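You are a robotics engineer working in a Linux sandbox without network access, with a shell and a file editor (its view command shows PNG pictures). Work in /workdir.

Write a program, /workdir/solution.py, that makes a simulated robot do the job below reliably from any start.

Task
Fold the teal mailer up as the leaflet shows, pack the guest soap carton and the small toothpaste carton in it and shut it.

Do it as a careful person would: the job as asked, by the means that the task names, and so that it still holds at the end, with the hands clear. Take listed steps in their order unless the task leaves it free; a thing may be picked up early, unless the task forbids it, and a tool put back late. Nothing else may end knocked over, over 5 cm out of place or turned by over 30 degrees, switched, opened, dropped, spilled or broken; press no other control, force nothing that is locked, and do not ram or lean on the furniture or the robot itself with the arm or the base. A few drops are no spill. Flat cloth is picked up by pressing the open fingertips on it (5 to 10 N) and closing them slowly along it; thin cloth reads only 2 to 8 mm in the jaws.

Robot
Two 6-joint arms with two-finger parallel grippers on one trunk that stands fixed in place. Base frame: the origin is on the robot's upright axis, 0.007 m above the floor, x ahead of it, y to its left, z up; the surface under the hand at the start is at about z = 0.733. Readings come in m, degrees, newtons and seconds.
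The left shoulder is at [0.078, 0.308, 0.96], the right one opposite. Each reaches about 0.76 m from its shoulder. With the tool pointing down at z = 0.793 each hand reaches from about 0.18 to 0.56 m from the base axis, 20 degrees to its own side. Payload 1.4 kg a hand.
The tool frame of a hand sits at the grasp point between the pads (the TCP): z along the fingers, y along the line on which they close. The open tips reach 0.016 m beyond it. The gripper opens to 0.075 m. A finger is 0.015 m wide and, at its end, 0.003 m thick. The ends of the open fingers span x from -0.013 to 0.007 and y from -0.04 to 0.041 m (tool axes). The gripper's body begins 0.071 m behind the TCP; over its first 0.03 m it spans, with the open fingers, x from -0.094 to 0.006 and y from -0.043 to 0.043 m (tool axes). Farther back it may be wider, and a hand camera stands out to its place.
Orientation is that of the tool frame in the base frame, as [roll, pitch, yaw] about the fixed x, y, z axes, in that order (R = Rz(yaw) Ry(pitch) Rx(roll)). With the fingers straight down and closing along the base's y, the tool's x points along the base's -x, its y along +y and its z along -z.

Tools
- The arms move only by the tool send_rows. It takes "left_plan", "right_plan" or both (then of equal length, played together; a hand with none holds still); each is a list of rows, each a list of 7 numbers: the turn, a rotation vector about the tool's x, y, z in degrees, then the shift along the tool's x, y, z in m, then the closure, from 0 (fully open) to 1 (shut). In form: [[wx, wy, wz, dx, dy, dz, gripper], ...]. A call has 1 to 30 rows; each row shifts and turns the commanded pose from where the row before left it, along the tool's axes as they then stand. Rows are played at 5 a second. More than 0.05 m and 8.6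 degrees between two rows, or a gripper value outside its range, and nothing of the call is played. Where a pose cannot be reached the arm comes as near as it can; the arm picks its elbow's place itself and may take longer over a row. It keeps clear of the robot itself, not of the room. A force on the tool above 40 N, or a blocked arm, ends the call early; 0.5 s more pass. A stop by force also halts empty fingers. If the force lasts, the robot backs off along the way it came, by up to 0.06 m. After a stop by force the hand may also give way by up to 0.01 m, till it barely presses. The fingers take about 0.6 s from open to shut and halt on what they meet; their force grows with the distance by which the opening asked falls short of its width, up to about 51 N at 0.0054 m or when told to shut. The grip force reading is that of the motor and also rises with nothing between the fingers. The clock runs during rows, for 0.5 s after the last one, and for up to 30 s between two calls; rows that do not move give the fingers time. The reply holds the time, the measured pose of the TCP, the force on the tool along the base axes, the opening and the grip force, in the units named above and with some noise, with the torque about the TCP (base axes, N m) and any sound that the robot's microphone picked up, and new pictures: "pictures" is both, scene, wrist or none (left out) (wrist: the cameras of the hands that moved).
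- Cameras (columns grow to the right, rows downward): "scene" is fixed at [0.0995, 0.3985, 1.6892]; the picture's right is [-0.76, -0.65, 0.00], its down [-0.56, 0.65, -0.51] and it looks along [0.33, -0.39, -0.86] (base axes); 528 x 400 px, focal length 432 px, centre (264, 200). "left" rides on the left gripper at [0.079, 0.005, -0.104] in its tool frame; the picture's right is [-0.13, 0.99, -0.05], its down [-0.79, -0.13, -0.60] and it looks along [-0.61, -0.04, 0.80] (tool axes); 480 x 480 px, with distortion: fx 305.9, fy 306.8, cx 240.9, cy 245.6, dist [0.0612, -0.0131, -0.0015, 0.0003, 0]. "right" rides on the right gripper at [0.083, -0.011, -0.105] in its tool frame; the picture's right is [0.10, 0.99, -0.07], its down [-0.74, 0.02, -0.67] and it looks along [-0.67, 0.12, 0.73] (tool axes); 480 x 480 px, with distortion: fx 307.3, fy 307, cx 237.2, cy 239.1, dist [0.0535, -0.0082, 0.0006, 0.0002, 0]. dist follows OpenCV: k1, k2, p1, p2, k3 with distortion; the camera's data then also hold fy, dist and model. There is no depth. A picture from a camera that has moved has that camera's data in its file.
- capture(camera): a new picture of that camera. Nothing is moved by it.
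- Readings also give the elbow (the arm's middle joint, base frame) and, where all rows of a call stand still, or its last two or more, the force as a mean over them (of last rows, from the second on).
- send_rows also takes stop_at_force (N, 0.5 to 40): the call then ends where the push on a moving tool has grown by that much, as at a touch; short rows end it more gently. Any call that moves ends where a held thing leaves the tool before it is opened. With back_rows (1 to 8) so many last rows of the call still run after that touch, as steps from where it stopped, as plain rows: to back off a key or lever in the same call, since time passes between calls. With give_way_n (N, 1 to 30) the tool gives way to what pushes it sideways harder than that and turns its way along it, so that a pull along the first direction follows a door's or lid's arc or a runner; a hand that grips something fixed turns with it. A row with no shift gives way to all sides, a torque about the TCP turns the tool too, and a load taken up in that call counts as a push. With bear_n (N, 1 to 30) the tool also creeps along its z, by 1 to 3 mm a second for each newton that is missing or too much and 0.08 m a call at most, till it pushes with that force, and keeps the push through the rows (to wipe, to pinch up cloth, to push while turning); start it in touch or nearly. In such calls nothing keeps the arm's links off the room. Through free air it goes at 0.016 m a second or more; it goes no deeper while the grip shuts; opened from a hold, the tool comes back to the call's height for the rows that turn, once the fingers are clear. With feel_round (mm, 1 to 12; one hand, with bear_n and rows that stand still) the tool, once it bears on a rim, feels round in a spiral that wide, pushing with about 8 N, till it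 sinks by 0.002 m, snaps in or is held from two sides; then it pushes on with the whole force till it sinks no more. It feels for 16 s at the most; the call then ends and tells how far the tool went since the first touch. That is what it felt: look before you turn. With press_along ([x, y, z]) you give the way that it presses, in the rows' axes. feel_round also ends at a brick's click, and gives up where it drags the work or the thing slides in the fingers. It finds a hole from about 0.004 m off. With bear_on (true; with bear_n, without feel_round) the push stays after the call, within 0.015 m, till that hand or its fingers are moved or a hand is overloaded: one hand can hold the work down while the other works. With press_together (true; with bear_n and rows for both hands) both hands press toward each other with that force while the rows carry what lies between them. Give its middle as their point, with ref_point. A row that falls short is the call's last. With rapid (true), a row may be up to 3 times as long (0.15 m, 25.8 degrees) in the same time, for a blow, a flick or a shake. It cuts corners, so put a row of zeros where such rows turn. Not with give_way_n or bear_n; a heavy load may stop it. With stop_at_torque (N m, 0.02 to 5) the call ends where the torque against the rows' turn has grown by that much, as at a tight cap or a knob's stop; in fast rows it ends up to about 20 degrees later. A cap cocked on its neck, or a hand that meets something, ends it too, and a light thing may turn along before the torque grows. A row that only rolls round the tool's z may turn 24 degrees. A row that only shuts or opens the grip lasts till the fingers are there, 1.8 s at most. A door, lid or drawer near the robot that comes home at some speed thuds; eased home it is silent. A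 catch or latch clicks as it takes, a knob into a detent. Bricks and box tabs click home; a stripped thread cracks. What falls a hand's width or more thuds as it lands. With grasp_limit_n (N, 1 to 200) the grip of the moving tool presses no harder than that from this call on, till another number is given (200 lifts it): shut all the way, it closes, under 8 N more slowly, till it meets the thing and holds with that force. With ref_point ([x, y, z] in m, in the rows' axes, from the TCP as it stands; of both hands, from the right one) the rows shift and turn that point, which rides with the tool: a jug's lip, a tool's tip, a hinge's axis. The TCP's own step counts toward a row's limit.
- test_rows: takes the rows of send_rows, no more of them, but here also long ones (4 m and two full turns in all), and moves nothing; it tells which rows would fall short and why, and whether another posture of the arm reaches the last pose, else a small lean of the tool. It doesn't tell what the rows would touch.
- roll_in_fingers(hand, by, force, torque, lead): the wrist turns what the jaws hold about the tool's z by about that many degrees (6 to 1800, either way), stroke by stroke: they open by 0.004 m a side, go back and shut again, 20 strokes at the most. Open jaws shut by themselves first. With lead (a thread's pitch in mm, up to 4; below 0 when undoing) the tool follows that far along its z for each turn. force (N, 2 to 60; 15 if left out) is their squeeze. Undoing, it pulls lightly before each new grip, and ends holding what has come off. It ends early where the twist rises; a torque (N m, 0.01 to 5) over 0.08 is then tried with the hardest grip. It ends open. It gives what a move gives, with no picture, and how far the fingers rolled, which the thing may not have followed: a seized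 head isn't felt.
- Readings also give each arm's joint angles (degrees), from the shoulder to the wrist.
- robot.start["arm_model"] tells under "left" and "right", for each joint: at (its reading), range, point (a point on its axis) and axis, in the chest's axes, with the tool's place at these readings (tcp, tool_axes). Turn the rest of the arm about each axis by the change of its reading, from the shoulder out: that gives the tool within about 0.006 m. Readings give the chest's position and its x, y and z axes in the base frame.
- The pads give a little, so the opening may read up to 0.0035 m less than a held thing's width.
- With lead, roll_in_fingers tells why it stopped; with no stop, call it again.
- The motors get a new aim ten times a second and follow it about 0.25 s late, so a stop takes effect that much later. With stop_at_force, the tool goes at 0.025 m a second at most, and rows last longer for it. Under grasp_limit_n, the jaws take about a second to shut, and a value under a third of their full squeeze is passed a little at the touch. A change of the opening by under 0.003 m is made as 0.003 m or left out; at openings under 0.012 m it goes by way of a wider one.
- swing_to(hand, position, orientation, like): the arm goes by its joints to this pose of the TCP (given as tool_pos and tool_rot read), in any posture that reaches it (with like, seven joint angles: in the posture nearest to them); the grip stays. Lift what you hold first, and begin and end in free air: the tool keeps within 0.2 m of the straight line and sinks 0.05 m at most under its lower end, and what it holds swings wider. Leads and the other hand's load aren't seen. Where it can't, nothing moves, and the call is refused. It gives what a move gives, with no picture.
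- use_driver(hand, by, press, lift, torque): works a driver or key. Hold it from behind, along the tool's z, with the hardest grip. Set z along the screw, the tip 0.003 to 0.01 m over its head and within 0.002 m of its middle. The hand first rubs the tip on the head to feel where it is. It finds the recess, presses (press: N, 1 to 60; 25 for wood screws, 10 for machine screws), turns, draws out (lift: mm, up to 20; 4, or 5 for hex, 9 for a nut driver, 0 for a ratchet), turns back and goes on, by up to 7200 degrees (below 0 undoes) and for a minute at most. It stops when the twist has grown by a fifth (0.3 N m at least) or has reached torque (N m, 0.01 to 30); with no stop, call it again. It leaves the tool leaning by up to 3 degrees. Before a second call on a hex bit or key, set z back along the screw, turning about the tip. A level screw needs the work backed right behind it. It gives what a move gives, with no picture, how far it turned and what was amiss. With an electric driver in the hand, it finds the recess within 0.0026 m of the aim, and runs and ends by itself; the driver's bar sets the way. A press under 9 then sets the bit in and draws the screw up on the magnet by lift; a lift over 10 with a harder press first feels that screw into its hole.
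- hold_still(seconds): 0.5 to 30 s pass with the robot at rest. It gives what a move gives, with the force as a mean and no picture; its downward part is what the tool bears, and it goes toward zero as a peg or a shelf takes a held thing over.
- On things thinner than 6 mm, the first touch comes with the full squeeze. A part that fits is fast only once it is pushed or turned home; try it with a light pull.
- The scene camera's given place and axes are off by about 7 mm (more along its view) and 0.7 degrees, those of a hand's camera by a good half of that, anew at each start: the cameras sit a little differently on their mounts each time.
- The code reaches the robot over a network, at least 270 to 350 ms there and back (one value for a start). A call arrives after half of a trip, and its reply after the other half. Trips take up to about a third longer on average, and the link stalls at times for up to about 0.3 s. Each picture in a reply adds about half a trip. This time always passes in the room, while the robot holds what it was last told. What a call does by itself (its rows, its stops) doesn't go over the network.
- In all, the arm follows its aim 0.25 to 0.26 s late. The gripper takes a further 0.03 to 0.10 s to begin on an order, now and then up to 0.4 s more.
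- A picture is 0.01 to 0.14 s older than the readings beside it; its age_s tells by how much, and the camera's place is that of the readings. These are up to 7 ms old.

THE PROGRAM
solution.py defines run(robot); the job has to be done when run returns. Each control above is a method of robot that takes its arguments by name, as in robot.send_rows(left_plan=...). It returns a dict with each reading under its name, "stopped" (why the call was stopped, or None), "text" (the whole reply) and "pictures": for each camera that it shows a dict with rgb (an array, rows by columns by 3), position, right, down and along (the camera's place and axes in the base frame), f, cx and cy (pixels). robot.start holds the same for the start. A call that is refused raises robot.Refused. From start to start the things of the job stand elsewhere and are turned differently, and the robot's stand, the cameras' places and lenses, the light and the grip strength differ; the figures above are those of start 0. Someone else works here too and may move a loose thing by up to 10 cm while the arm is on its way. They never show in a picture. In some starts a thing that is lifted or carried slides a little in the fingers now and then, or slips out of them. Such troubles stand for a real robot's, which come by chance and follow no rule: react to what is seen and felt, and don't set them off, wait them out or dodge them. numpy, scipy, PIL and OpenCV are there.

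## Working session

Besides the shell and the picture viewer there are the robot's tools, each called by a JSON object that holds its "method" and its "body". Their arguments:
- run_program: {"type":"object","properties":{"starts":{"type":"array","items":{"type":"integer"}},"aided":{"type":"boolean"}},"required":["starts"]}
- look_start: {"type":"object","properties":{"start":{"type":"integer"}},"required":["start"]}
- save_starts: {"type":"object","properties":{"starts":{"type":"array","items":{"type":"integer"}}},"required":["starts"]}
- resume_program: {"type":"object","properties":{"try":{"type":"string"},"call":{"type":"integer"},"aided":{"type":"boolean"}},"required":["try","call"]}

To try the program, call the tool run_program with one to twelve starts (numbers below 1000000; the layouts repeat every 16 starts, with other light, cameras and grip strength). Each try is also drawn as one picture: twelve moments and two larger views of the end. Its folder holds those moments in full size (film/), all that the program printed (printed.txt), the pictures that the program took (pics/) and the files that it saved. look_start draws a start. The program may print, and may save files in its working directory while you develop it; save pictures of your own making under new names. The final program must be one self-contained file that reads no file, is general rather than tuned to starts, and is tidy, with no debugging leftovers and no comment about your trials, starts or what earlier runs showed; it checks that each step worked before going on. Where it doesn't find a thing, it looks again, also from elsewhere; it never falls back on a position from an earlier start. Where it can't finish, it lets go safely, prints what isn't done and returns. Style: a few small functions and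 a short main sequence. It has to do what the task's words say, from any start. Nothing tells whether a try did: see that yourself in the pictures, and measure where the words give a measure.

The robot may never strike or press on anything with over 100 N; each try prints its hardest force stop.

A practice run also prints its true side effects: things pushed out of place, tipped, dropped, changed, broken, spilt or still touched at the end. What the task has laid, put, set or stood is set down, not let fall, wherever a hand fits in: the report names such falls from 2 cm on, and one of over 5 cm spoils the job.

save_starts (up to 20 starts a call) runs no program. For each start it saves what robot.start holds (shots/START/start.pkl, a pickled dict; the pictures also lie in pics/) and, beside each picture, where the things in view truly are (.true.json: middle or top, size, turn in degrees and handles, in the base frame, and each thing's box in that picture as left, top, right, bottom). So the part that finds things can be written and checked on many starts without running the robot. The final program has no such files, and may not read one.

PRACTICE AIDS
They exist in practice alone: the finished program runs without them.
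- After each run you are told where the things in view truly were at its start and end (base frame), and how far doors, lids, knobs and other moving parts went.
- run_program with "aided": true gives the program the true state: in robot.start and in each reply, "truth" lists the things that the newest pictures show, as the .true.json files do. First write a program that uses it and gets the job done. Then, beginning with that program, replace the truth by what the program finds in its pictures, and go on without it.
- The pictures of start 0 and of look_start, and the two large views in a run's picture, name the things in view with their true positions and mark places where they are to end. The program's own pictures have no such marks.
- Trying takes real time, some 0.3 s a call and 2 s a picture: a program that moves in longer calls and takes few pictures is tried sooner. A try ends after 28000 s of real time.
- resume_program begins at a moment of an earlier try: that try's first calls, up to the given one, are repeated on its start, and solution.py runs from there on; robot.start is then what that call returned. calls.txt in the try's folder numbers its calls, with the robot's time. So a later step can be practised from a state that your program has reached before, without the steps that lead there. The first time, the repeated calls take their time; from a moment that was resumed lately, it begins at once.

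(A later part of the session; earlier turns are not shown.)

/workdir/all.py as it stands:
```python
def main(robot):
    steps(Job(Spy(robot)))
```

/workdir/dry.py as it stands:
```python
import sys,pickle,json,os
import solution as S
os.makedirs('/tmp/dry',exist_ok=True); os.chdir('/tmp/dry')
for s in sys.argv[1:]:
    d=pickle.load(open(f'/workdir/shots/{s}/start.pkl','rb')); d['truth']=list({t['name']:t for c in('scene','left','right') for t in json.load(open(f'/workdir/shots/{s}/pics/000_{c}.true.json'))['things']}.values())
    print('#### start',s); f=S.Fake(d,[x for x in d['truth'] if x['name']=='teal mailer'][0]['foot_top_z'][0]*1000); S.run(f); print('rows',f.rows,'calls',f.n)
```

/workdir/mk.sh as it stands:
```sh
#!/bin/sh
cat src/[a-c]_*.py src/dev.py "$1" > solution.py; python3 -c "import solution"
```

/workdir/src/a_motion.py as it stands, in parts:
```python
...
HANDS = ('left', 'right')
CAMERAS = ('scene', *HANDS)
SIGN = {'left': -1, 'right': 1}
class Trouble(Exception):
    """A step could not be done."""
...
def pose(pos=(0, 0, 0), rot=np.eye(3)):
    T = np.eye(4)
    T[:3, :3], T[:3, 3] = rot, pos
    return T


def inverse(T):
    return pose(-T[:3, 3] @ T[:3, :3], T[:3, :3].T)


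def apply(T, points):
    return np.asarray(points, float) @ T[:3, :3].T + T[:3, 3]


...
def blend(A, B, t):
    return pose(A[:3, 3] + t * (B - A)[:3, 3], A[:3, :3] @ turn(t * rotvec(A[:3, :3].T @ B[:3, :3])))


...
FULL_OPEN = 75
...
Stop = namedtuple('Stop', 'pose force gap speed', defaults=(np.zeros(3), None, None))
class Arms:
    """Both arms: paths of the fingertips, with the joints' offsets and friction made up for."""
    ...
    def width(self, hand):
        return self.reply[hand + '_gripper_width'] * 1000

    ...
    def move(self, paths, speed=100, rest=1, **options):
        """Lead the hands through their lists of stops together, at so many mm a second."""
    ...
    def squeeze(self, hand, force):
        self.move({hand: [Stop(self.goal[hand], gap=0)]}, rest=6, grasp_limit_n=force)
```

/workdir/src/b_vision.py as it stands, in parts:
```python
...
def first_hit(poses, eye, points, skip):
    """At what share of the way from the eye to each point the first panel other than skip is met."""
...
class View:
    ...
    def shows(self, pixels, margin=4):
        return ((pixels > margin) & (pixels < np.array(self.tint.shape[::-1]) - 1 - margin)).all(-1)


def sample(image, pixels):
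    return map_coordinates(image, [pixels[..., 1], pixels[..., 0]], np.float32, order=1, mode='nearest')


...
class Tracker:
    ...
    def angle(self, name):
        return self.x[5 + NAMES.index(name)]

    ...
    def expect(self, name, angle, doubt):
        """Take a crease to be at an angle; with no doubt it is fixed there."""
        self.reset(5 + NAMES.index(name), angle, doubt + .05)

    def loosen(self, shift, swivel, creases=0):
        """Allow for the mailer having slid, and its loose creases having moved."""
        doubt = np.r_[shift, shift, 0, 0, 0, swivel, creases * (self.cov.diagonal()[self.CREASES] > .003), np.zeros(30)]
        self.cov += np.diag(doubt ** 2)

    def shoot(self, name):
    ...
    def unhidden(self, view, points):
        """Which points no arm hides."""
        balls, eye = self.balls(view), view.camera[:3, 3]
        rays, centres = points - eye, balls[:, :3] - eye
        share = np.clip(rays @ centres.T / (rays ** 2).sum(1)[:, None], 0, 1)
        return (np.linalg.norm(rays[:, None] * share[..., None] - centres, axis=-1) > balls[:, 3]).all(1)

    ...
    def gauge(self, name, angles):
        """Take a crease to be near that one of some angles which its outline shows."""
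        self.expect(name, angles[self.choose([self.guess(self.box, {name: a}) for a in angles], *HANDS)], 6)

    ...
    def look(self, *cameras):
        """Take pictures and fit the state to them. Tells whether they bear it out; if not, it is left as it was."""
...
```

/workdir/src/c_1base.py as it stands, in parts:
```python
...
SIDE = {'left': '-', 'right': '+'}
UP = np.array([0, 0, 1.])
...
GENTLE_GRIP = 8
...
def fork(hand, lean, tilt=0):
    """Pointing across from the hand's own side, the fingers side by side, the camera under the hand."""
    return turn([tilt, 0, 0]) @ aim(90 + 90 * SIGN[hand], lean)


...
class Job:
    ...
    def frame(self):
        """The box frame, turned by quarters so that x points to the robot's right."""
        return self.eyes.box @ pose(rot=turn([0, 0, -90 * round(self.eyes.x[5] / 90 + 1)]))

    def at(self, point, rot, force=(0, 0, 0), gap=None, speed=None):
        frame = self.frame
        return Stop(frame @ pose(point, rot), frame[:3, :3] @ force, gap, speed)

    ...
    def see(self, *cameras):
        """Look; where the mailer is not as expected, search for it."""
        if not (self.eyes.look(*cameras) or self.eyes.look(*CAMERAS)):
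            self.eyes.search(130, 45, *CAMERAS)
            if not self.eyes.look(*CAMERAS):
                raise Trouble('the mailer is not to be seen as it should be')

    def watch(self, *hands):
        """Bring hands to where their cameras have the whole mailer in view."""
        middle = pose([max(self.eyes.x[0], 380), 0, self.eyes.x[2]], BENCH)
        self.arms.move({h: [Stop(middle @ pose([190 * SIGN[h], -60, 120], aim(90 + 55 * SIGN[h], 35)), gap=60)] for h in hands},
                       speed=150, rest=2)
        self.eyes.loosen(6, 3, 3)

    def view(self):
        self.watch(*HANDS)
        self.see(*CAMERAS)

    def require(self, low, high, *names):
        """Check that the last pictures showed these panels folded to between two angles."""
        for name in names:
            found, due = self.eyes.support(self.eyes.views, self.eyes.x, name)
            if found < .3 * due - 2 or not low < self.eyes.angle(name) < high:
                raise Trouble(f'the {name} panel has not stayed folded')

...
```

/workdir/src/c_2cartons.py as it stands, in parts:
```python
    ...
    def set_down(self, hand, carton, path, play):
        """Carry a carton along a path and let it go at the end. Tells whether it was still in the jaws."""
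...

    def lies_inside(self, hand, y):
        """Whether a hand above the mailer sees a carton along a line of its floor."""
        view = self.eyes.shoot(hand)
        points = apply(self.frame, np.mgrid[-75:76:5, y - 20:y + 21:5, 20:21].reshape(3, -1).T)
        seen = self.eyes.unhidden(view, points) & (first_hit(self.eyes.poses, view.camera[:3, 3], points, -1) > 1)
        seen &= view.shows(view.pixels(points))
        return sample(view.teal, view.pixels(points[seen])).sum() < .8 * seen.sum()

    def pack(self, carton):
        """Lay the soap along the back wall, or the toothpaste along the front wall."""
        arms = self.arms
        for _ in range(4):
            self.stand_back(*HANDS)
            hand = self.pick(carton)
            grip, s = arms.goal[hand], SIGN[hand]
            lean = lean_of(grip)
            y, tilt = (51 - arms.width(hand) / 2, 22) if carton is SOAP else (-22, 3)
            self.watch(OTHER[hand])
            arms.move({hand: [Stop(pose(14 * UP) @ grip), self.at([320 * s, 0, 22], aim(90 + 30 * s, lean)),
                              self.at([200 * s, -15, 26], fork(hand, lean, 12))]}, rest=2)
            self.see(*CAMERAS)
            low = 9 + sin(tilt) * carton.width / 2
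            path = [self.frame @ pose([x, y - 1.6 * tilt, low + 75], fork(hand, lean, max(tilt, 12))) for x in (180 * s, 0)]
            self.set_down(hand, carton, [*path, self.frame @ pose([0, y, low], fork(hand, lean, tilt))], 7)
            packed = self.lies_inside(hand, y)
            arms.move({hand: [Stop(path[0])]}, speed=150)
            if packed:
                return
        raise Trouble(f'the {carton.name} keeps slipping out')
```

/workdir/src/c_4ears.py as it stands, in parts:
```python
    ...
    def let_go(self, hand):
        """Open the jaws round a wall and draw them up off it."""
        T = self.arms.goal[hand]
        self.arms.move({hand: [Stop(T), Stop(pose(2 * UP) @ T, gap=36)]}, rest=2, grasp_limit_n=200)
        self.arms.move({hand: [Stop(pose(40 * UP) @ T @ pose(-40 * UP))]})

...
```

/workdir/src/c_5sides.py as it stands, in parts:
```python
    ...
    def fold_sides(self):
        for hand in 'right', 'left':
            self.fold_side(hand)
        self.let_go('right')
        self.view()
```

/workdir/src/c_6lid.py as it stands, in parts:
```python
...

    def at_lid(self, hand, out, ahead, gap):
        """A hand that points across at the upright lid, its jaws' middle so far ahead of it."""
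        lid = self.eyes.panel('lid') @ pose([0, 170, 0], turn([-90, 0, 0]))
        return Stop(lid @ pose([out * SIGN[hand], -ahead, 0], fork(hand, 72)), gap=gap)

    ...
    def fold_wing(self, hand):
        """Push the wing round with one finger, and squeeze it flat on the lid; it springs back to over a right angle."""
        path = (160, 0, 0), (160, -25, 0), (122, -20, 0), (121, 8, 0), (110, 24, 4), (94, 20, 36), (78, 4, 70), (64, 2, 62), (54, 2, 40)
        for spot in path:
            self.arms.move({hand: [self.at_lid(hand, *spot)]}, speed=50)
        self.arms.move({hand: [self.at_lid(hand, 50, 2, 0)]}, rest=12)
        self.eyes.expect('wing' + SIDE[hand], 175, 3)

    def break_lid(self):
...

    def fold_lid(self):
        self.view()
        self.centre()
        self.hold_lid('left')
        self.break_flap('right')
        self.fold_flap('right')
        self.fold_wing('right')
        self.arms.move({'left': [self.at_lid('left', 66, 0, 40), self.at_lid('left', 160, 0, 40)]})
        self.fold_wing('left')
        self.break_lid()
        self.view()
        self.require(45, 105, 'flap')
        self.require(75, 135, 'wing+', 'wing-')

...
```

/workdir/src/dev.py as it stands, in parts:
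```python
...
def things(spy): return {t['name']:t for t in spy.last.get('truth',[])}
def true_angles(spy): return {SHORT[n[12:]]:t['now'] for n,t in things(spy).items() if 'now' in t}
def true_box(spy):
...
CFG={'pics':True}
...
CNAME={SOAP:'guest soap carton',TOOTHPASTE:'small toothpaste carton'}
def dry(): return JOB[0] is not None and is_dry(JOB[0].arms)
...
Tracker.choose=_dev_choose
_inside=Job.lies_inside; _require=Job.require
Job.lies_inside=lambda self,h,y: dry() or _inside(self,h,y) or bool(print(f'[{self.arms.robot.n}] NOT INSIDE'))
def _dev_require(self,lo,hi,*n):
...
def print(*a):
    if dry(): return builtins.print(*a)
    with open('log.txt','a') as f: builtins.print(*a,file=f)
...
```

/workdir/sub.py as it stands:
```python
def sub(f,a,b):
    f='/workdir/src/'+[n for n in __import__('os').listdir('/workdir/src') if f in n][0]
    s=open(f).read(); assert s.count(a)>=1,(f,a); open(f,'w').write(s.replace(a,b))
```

View /workdir/v/a.png

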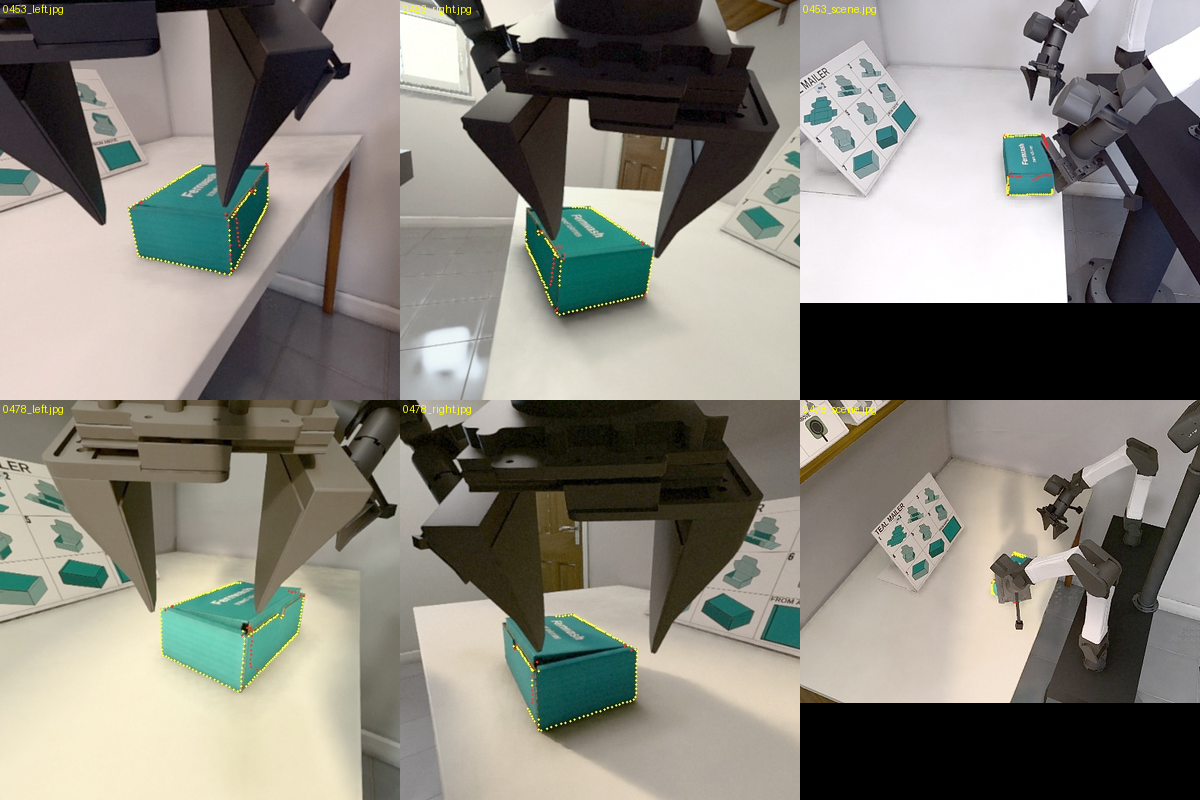

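```bash
cd /workdir && grep -h fold_wing runs/079_*/trace.txt | awk '$5 ~ /^w[0-9]$/ && $3 ~ /^[lr]-?[45][0-9],/ {print $5}' | sort | uniq -c; python3 - <<'EOF'
from sub import sub
sub('6lid','''    def at_lid(self, hand, out, ahead, gap):''','''    def at_lid(self, hand, out, ahead, gap, force=0):''')
sub('6lid','''fork(hand, 72)), gap=gap)''','''fork(hand, 72)), -force * lid[:3, 1], gap)''')
sub('6lid','''        path = (160, 0, 0), (160, -25, 0), (122, -20, 0), (121, 8, 0), (110, 24, 4), (94, 20, 36), (78, 4, 70), (64, 2, 62), (54, 2, 40)
        for spot in path:
            self.arms.move({hand: [self.at_lid(hand, *spot)]}, speed=50)
        self.arms.move({hand: [self.at_lid(hand, 50, 2, 0)]}, rest=12)
        self.eyes.expect('wing' + SIDE[hand], 175, 3)
''','''        for force in 3, 5, 7:
            for spot in ((160, 0, 0), (160, -25, 0), (123, -20, 0), (123, 8, 0, 1), (117, 21, 0, force), (107, 28, 6, force),
                         (94, 20, 36, force / 2), (78, 4, 70), (64, 2, 62), (54, 2, 40)):
                self.arms.move({hand: [self.at_lid(hand, *spot)]}, speed=50)
            self.arms.move({hand: [self.at_lid(hand, 50, 2, 0)]}, rest=12)
            if self.arms.width(hand) > 3.5:
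                self.eyes.expect('wing' + SIDE[hand], 175, 3)
                return
            self.arms.move({hand: [self.at_lid(hand, 55, -4, 12), self.at_lid(hand, 160, -4, 12)]})
        raise Trouble(f'the {hand} wing does not fold')
''')
sub('6lid','''            self.watch(*HANDS)
            eyes.expect('flap', 90, 0)
            eyes.gauge('lid', (25, 40, 55, 70, 89))
            if eyes.angle('lid') < 60:
                eyes.gauge('flap', (50, 65, 80, 95))
            self.see(*CAMERAS)
            if eyes.angle('lid') > 86:
                return
''','''            if self.is_flush():
                return
            self.watch(*HANDS)
            eyes.expect('flap', 90, 0)
            eyes.gauge('lid', (25, 40, 55, 70, 84))
            if eyes.angle('lid') < 60:
                eyes.gauge('flap', (50, 65, 80, 95))
            self.see(*CAMERAS)
''')
sub('6lid','''    def fold_lid(self):''','''    def is_flush(self):
        """Sight along the top of the mailer from both sides: nothing teal may stand out above its front."""
        self.arms.move({h: [self.at([150 * s, -40, 115], fork(h, 40)), self.at([115 * s, -40, 97], fork(h, 68), gap=FULL_OPEN)]
                        for h, s in SIGN.items()}, rest=2)
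        heights, proud = np.arange(40, 100, .5), []
        for view in map(self.eyes.shoot, HANDS):
            front, back = (sample(view.teal, view.pixels(apply(self.frame, [0, y, 0] + heights[:, None] * UP))) for y in (-40, 35))
            proud.append(max(heights * (front > .5)) - max(heights * (back > .5)))
        return abs(np.mean(proud)) < 3

    def fold_lid(self):''')
sub('2cartons','''    def lies_inside(self, hand, y):
        """Whether a hand above the mailer sees a carton along a line of its floor."""
        view = self.eyes.shoot(hand)
        points = apply(self.frame, np.mgrid[-75:76:5, y - 20:y + 21:5, 20:21].reshape(3, -1).T)
        seen = self.eyes.unhidden(view, points) & (first_hit(self.eyes.poses, view.camera[:3, 3], points, -1) > 1)
        seen &= view.shows(view.pixels(points))
        return sample(view.teal, view.pixels(points[seen])).sum() < .8 * seen.sum()
''','''    def find_inside(self, hand, y):
        """Look into the mailer: how far to the right of the middle a carton lies along a line of its floor, or None."""
        self.arms.move({hand: [self.at([15 * SIGN[hand], -28, 140], fork(hand, 0, 10), gap=FULL_OPEN)]}, rest=2)
        self.eyes.loosen(3, 1.5)
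        self.eyes.look(hand)
        view, points = self.eyes.views[0], np.mgrid[-80:81:2, y - 10:y + 11:2, 20:21].T[0]
        pixels = view.pixels(apply(self.frame, points))
        pale = sample(view.rgb[..., 0] * ~view.teal, pixels).mean(0)
        covered = points[0, (pale > .35 * pale.max()) & (sample(view.teal, pixels).mean(0) < .6), 0]
        return np.percentile(covered, [4, 96]).mean() if len(covered) > 15 else None

    def settle(self, hand, carton, path, y):
        """Shift a packed carton to the middle, clear of where the wings come down. Tells whether it lies inside."""
        arms, gap, (above, low) = self.arms, self.arms.gap[hand], path[-2:]
        for _ in range(3):
            offset = self.find_inside(hand, y)
            if offset is None or abs(offset) + carton.length / 2 < 60:
                break
            shift = pose(offset / 2 * self.frame[:3, 0])
            arms.move({hand: [Stop(shift @ above, gap=gap + 5), Stop(shift @ low, speed=40)]}, rest=2)
            arms.squeeze(hand, GENTLE_GRIP)
            self.set_down(hand, carton, [pose(8 * UP) @ low, inverse(shift) @ blend(low, above, .15), inverse(shift) @ low], 7)
            arms.move({hand: [Stop(above)]})
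        return offset is not None
''')
sub('2cartons','''            self.set_down(hand, carton, [*path, self.frame @ pose([0, y, low], fork(hand, lean, tilt))], 7)
            packed = self.lies_inside(hand, y)
''','''            path.append(self.frame @ pose([0, y, low], fork(hand, lean, tilt)))
            self.set_down(hand, carton, path, 7)
            packed = self.settle(hand, carton, path, y)
''')
sub('5sides','''        self.let_go('right')
        self.view()''','''        self.let_go('right')
        for wall in 'front', 'back':
            self.eyes.expect(wall, 89.5, 1)
        self.view()''')
sub('dev','''_inside=Job.lies_inside; _require=Job.require
Job.lies_inside=lambda self,h,y: dry() or _inside(self,h,y) or bool(print(f'[{self.arms.robot.n}] NOT INSIDE'))''','''_inside=Job.find_inside; _require=Job.require; _flush=Job.is_flush; _width=Arms.width
def _dev_inside(self,h,y):
    if dry():
        with suppress(AttributeError): _inside(self,h,y)
        CFG['k']=CFG.get('k',0)+1; return 24*(CFG['k']%2)
    r=_inside(self,h,y); B=true_box(self.arms.robot); T=things(self.arms.robot)
    print(f'[{self.arms.robot.n}] inside',r,*[apply(inverse(B),np.array(T[n]['centre'])*1000).round() for n in CNAME.values() if n in T and B is not None]); return r
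Job.find_inside=_dev_inside
def _dev_flush(self):
    if dry():
        with suppress(Exception): _flush(self)
        return True
    m=np.mean; np.mean=lambda a,*k,**kw:(isinstance(a,list) and len(a)==2 and np.ndim(a)==1 and print('proud',a,true_angles(self.arms.robot).get('lid')),m(a,*k,**kw))[1]
    try: return _flush(self)
    finally: np.mean=m
Job.is_flush=_dev_flush
Arms.width=lambda self,h: 5 if dry() and sys._getframe(1).f_code.co_name=='fold_wing' else _width(self,h)''')
EOF
./mk.sh all.py; python3 dry.py 12 2>&1 | grep -E "break_ear|settle|find_inside|set_down|is_flush|EXC|ck 10|pack" | cut -c1-200; grep "== ck [679] " runs/079_start28/log.txt
```

```text
      2 w0
      2 w5
      6 w6
      8 w7
  !! call 208 set_down l motor/flap  -10 @11
  !! call 232 set_down r motor/flap  -1 @10
== ck 10 call 308
== ck 6 call 345
== ck 7 call 365
== ck 9 call 445
```

```bash
cd /workdir && ls && wc -l src/*.py
```

```text
all.py
bot0.py
cal13.pkl
crop.py
dry.py
e0.py
e1.py
e10.py
e11.py
e12.py
e13.py
e14.py
e15.py
e16.py
e17.py
e18.py
e19.py
e2.py
e20.py
e21.py
e22.py
e23.py
e24.py
e25.py
e26.py
e27.py
e28.py
e29.py
e3.py
e30.py
e4.py
e5.py
e6.py
e7.py
e8.py
e9.py
geo.py
kin.py
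kin0.py
lg
lib0.py
log.txt
maps.pkl
mk.sh
model.py
mont.py
near.pkl
pics
plot.py
rect.py
relook.py
remap.py
rolls.py
runs
scores.pkl
shots
solution.py
src
src_run59
st.py
start0
sub.py
t1.py
t10.py
t11.py
t12.py
t13.py
t14.py
t15.py
t2.py
t20.py
t21.py
t22.py
t23.py
t24.py
t25.py
t26.py
t27.py
t3.py
t4.py
t40.py
t41.py
t42.py
t43.py
t44.py
t45.py
t46.py
t47.py
t5.py
t6.py
t7.py
t7b.py
t8.py
t9.py
trc
v
  235 src/a_motion.py
  444 src/b_vision.py
  121 src/c_1base.py
  142 src/c_2cartons.py
  135 src/c_3walls.py
   64 src/c_4ears.py
   83 src/c_5sides.py
  137 src/c_6lid.py
   28 src/c_7main.py
  275 src/dev.py
 1664 total
```

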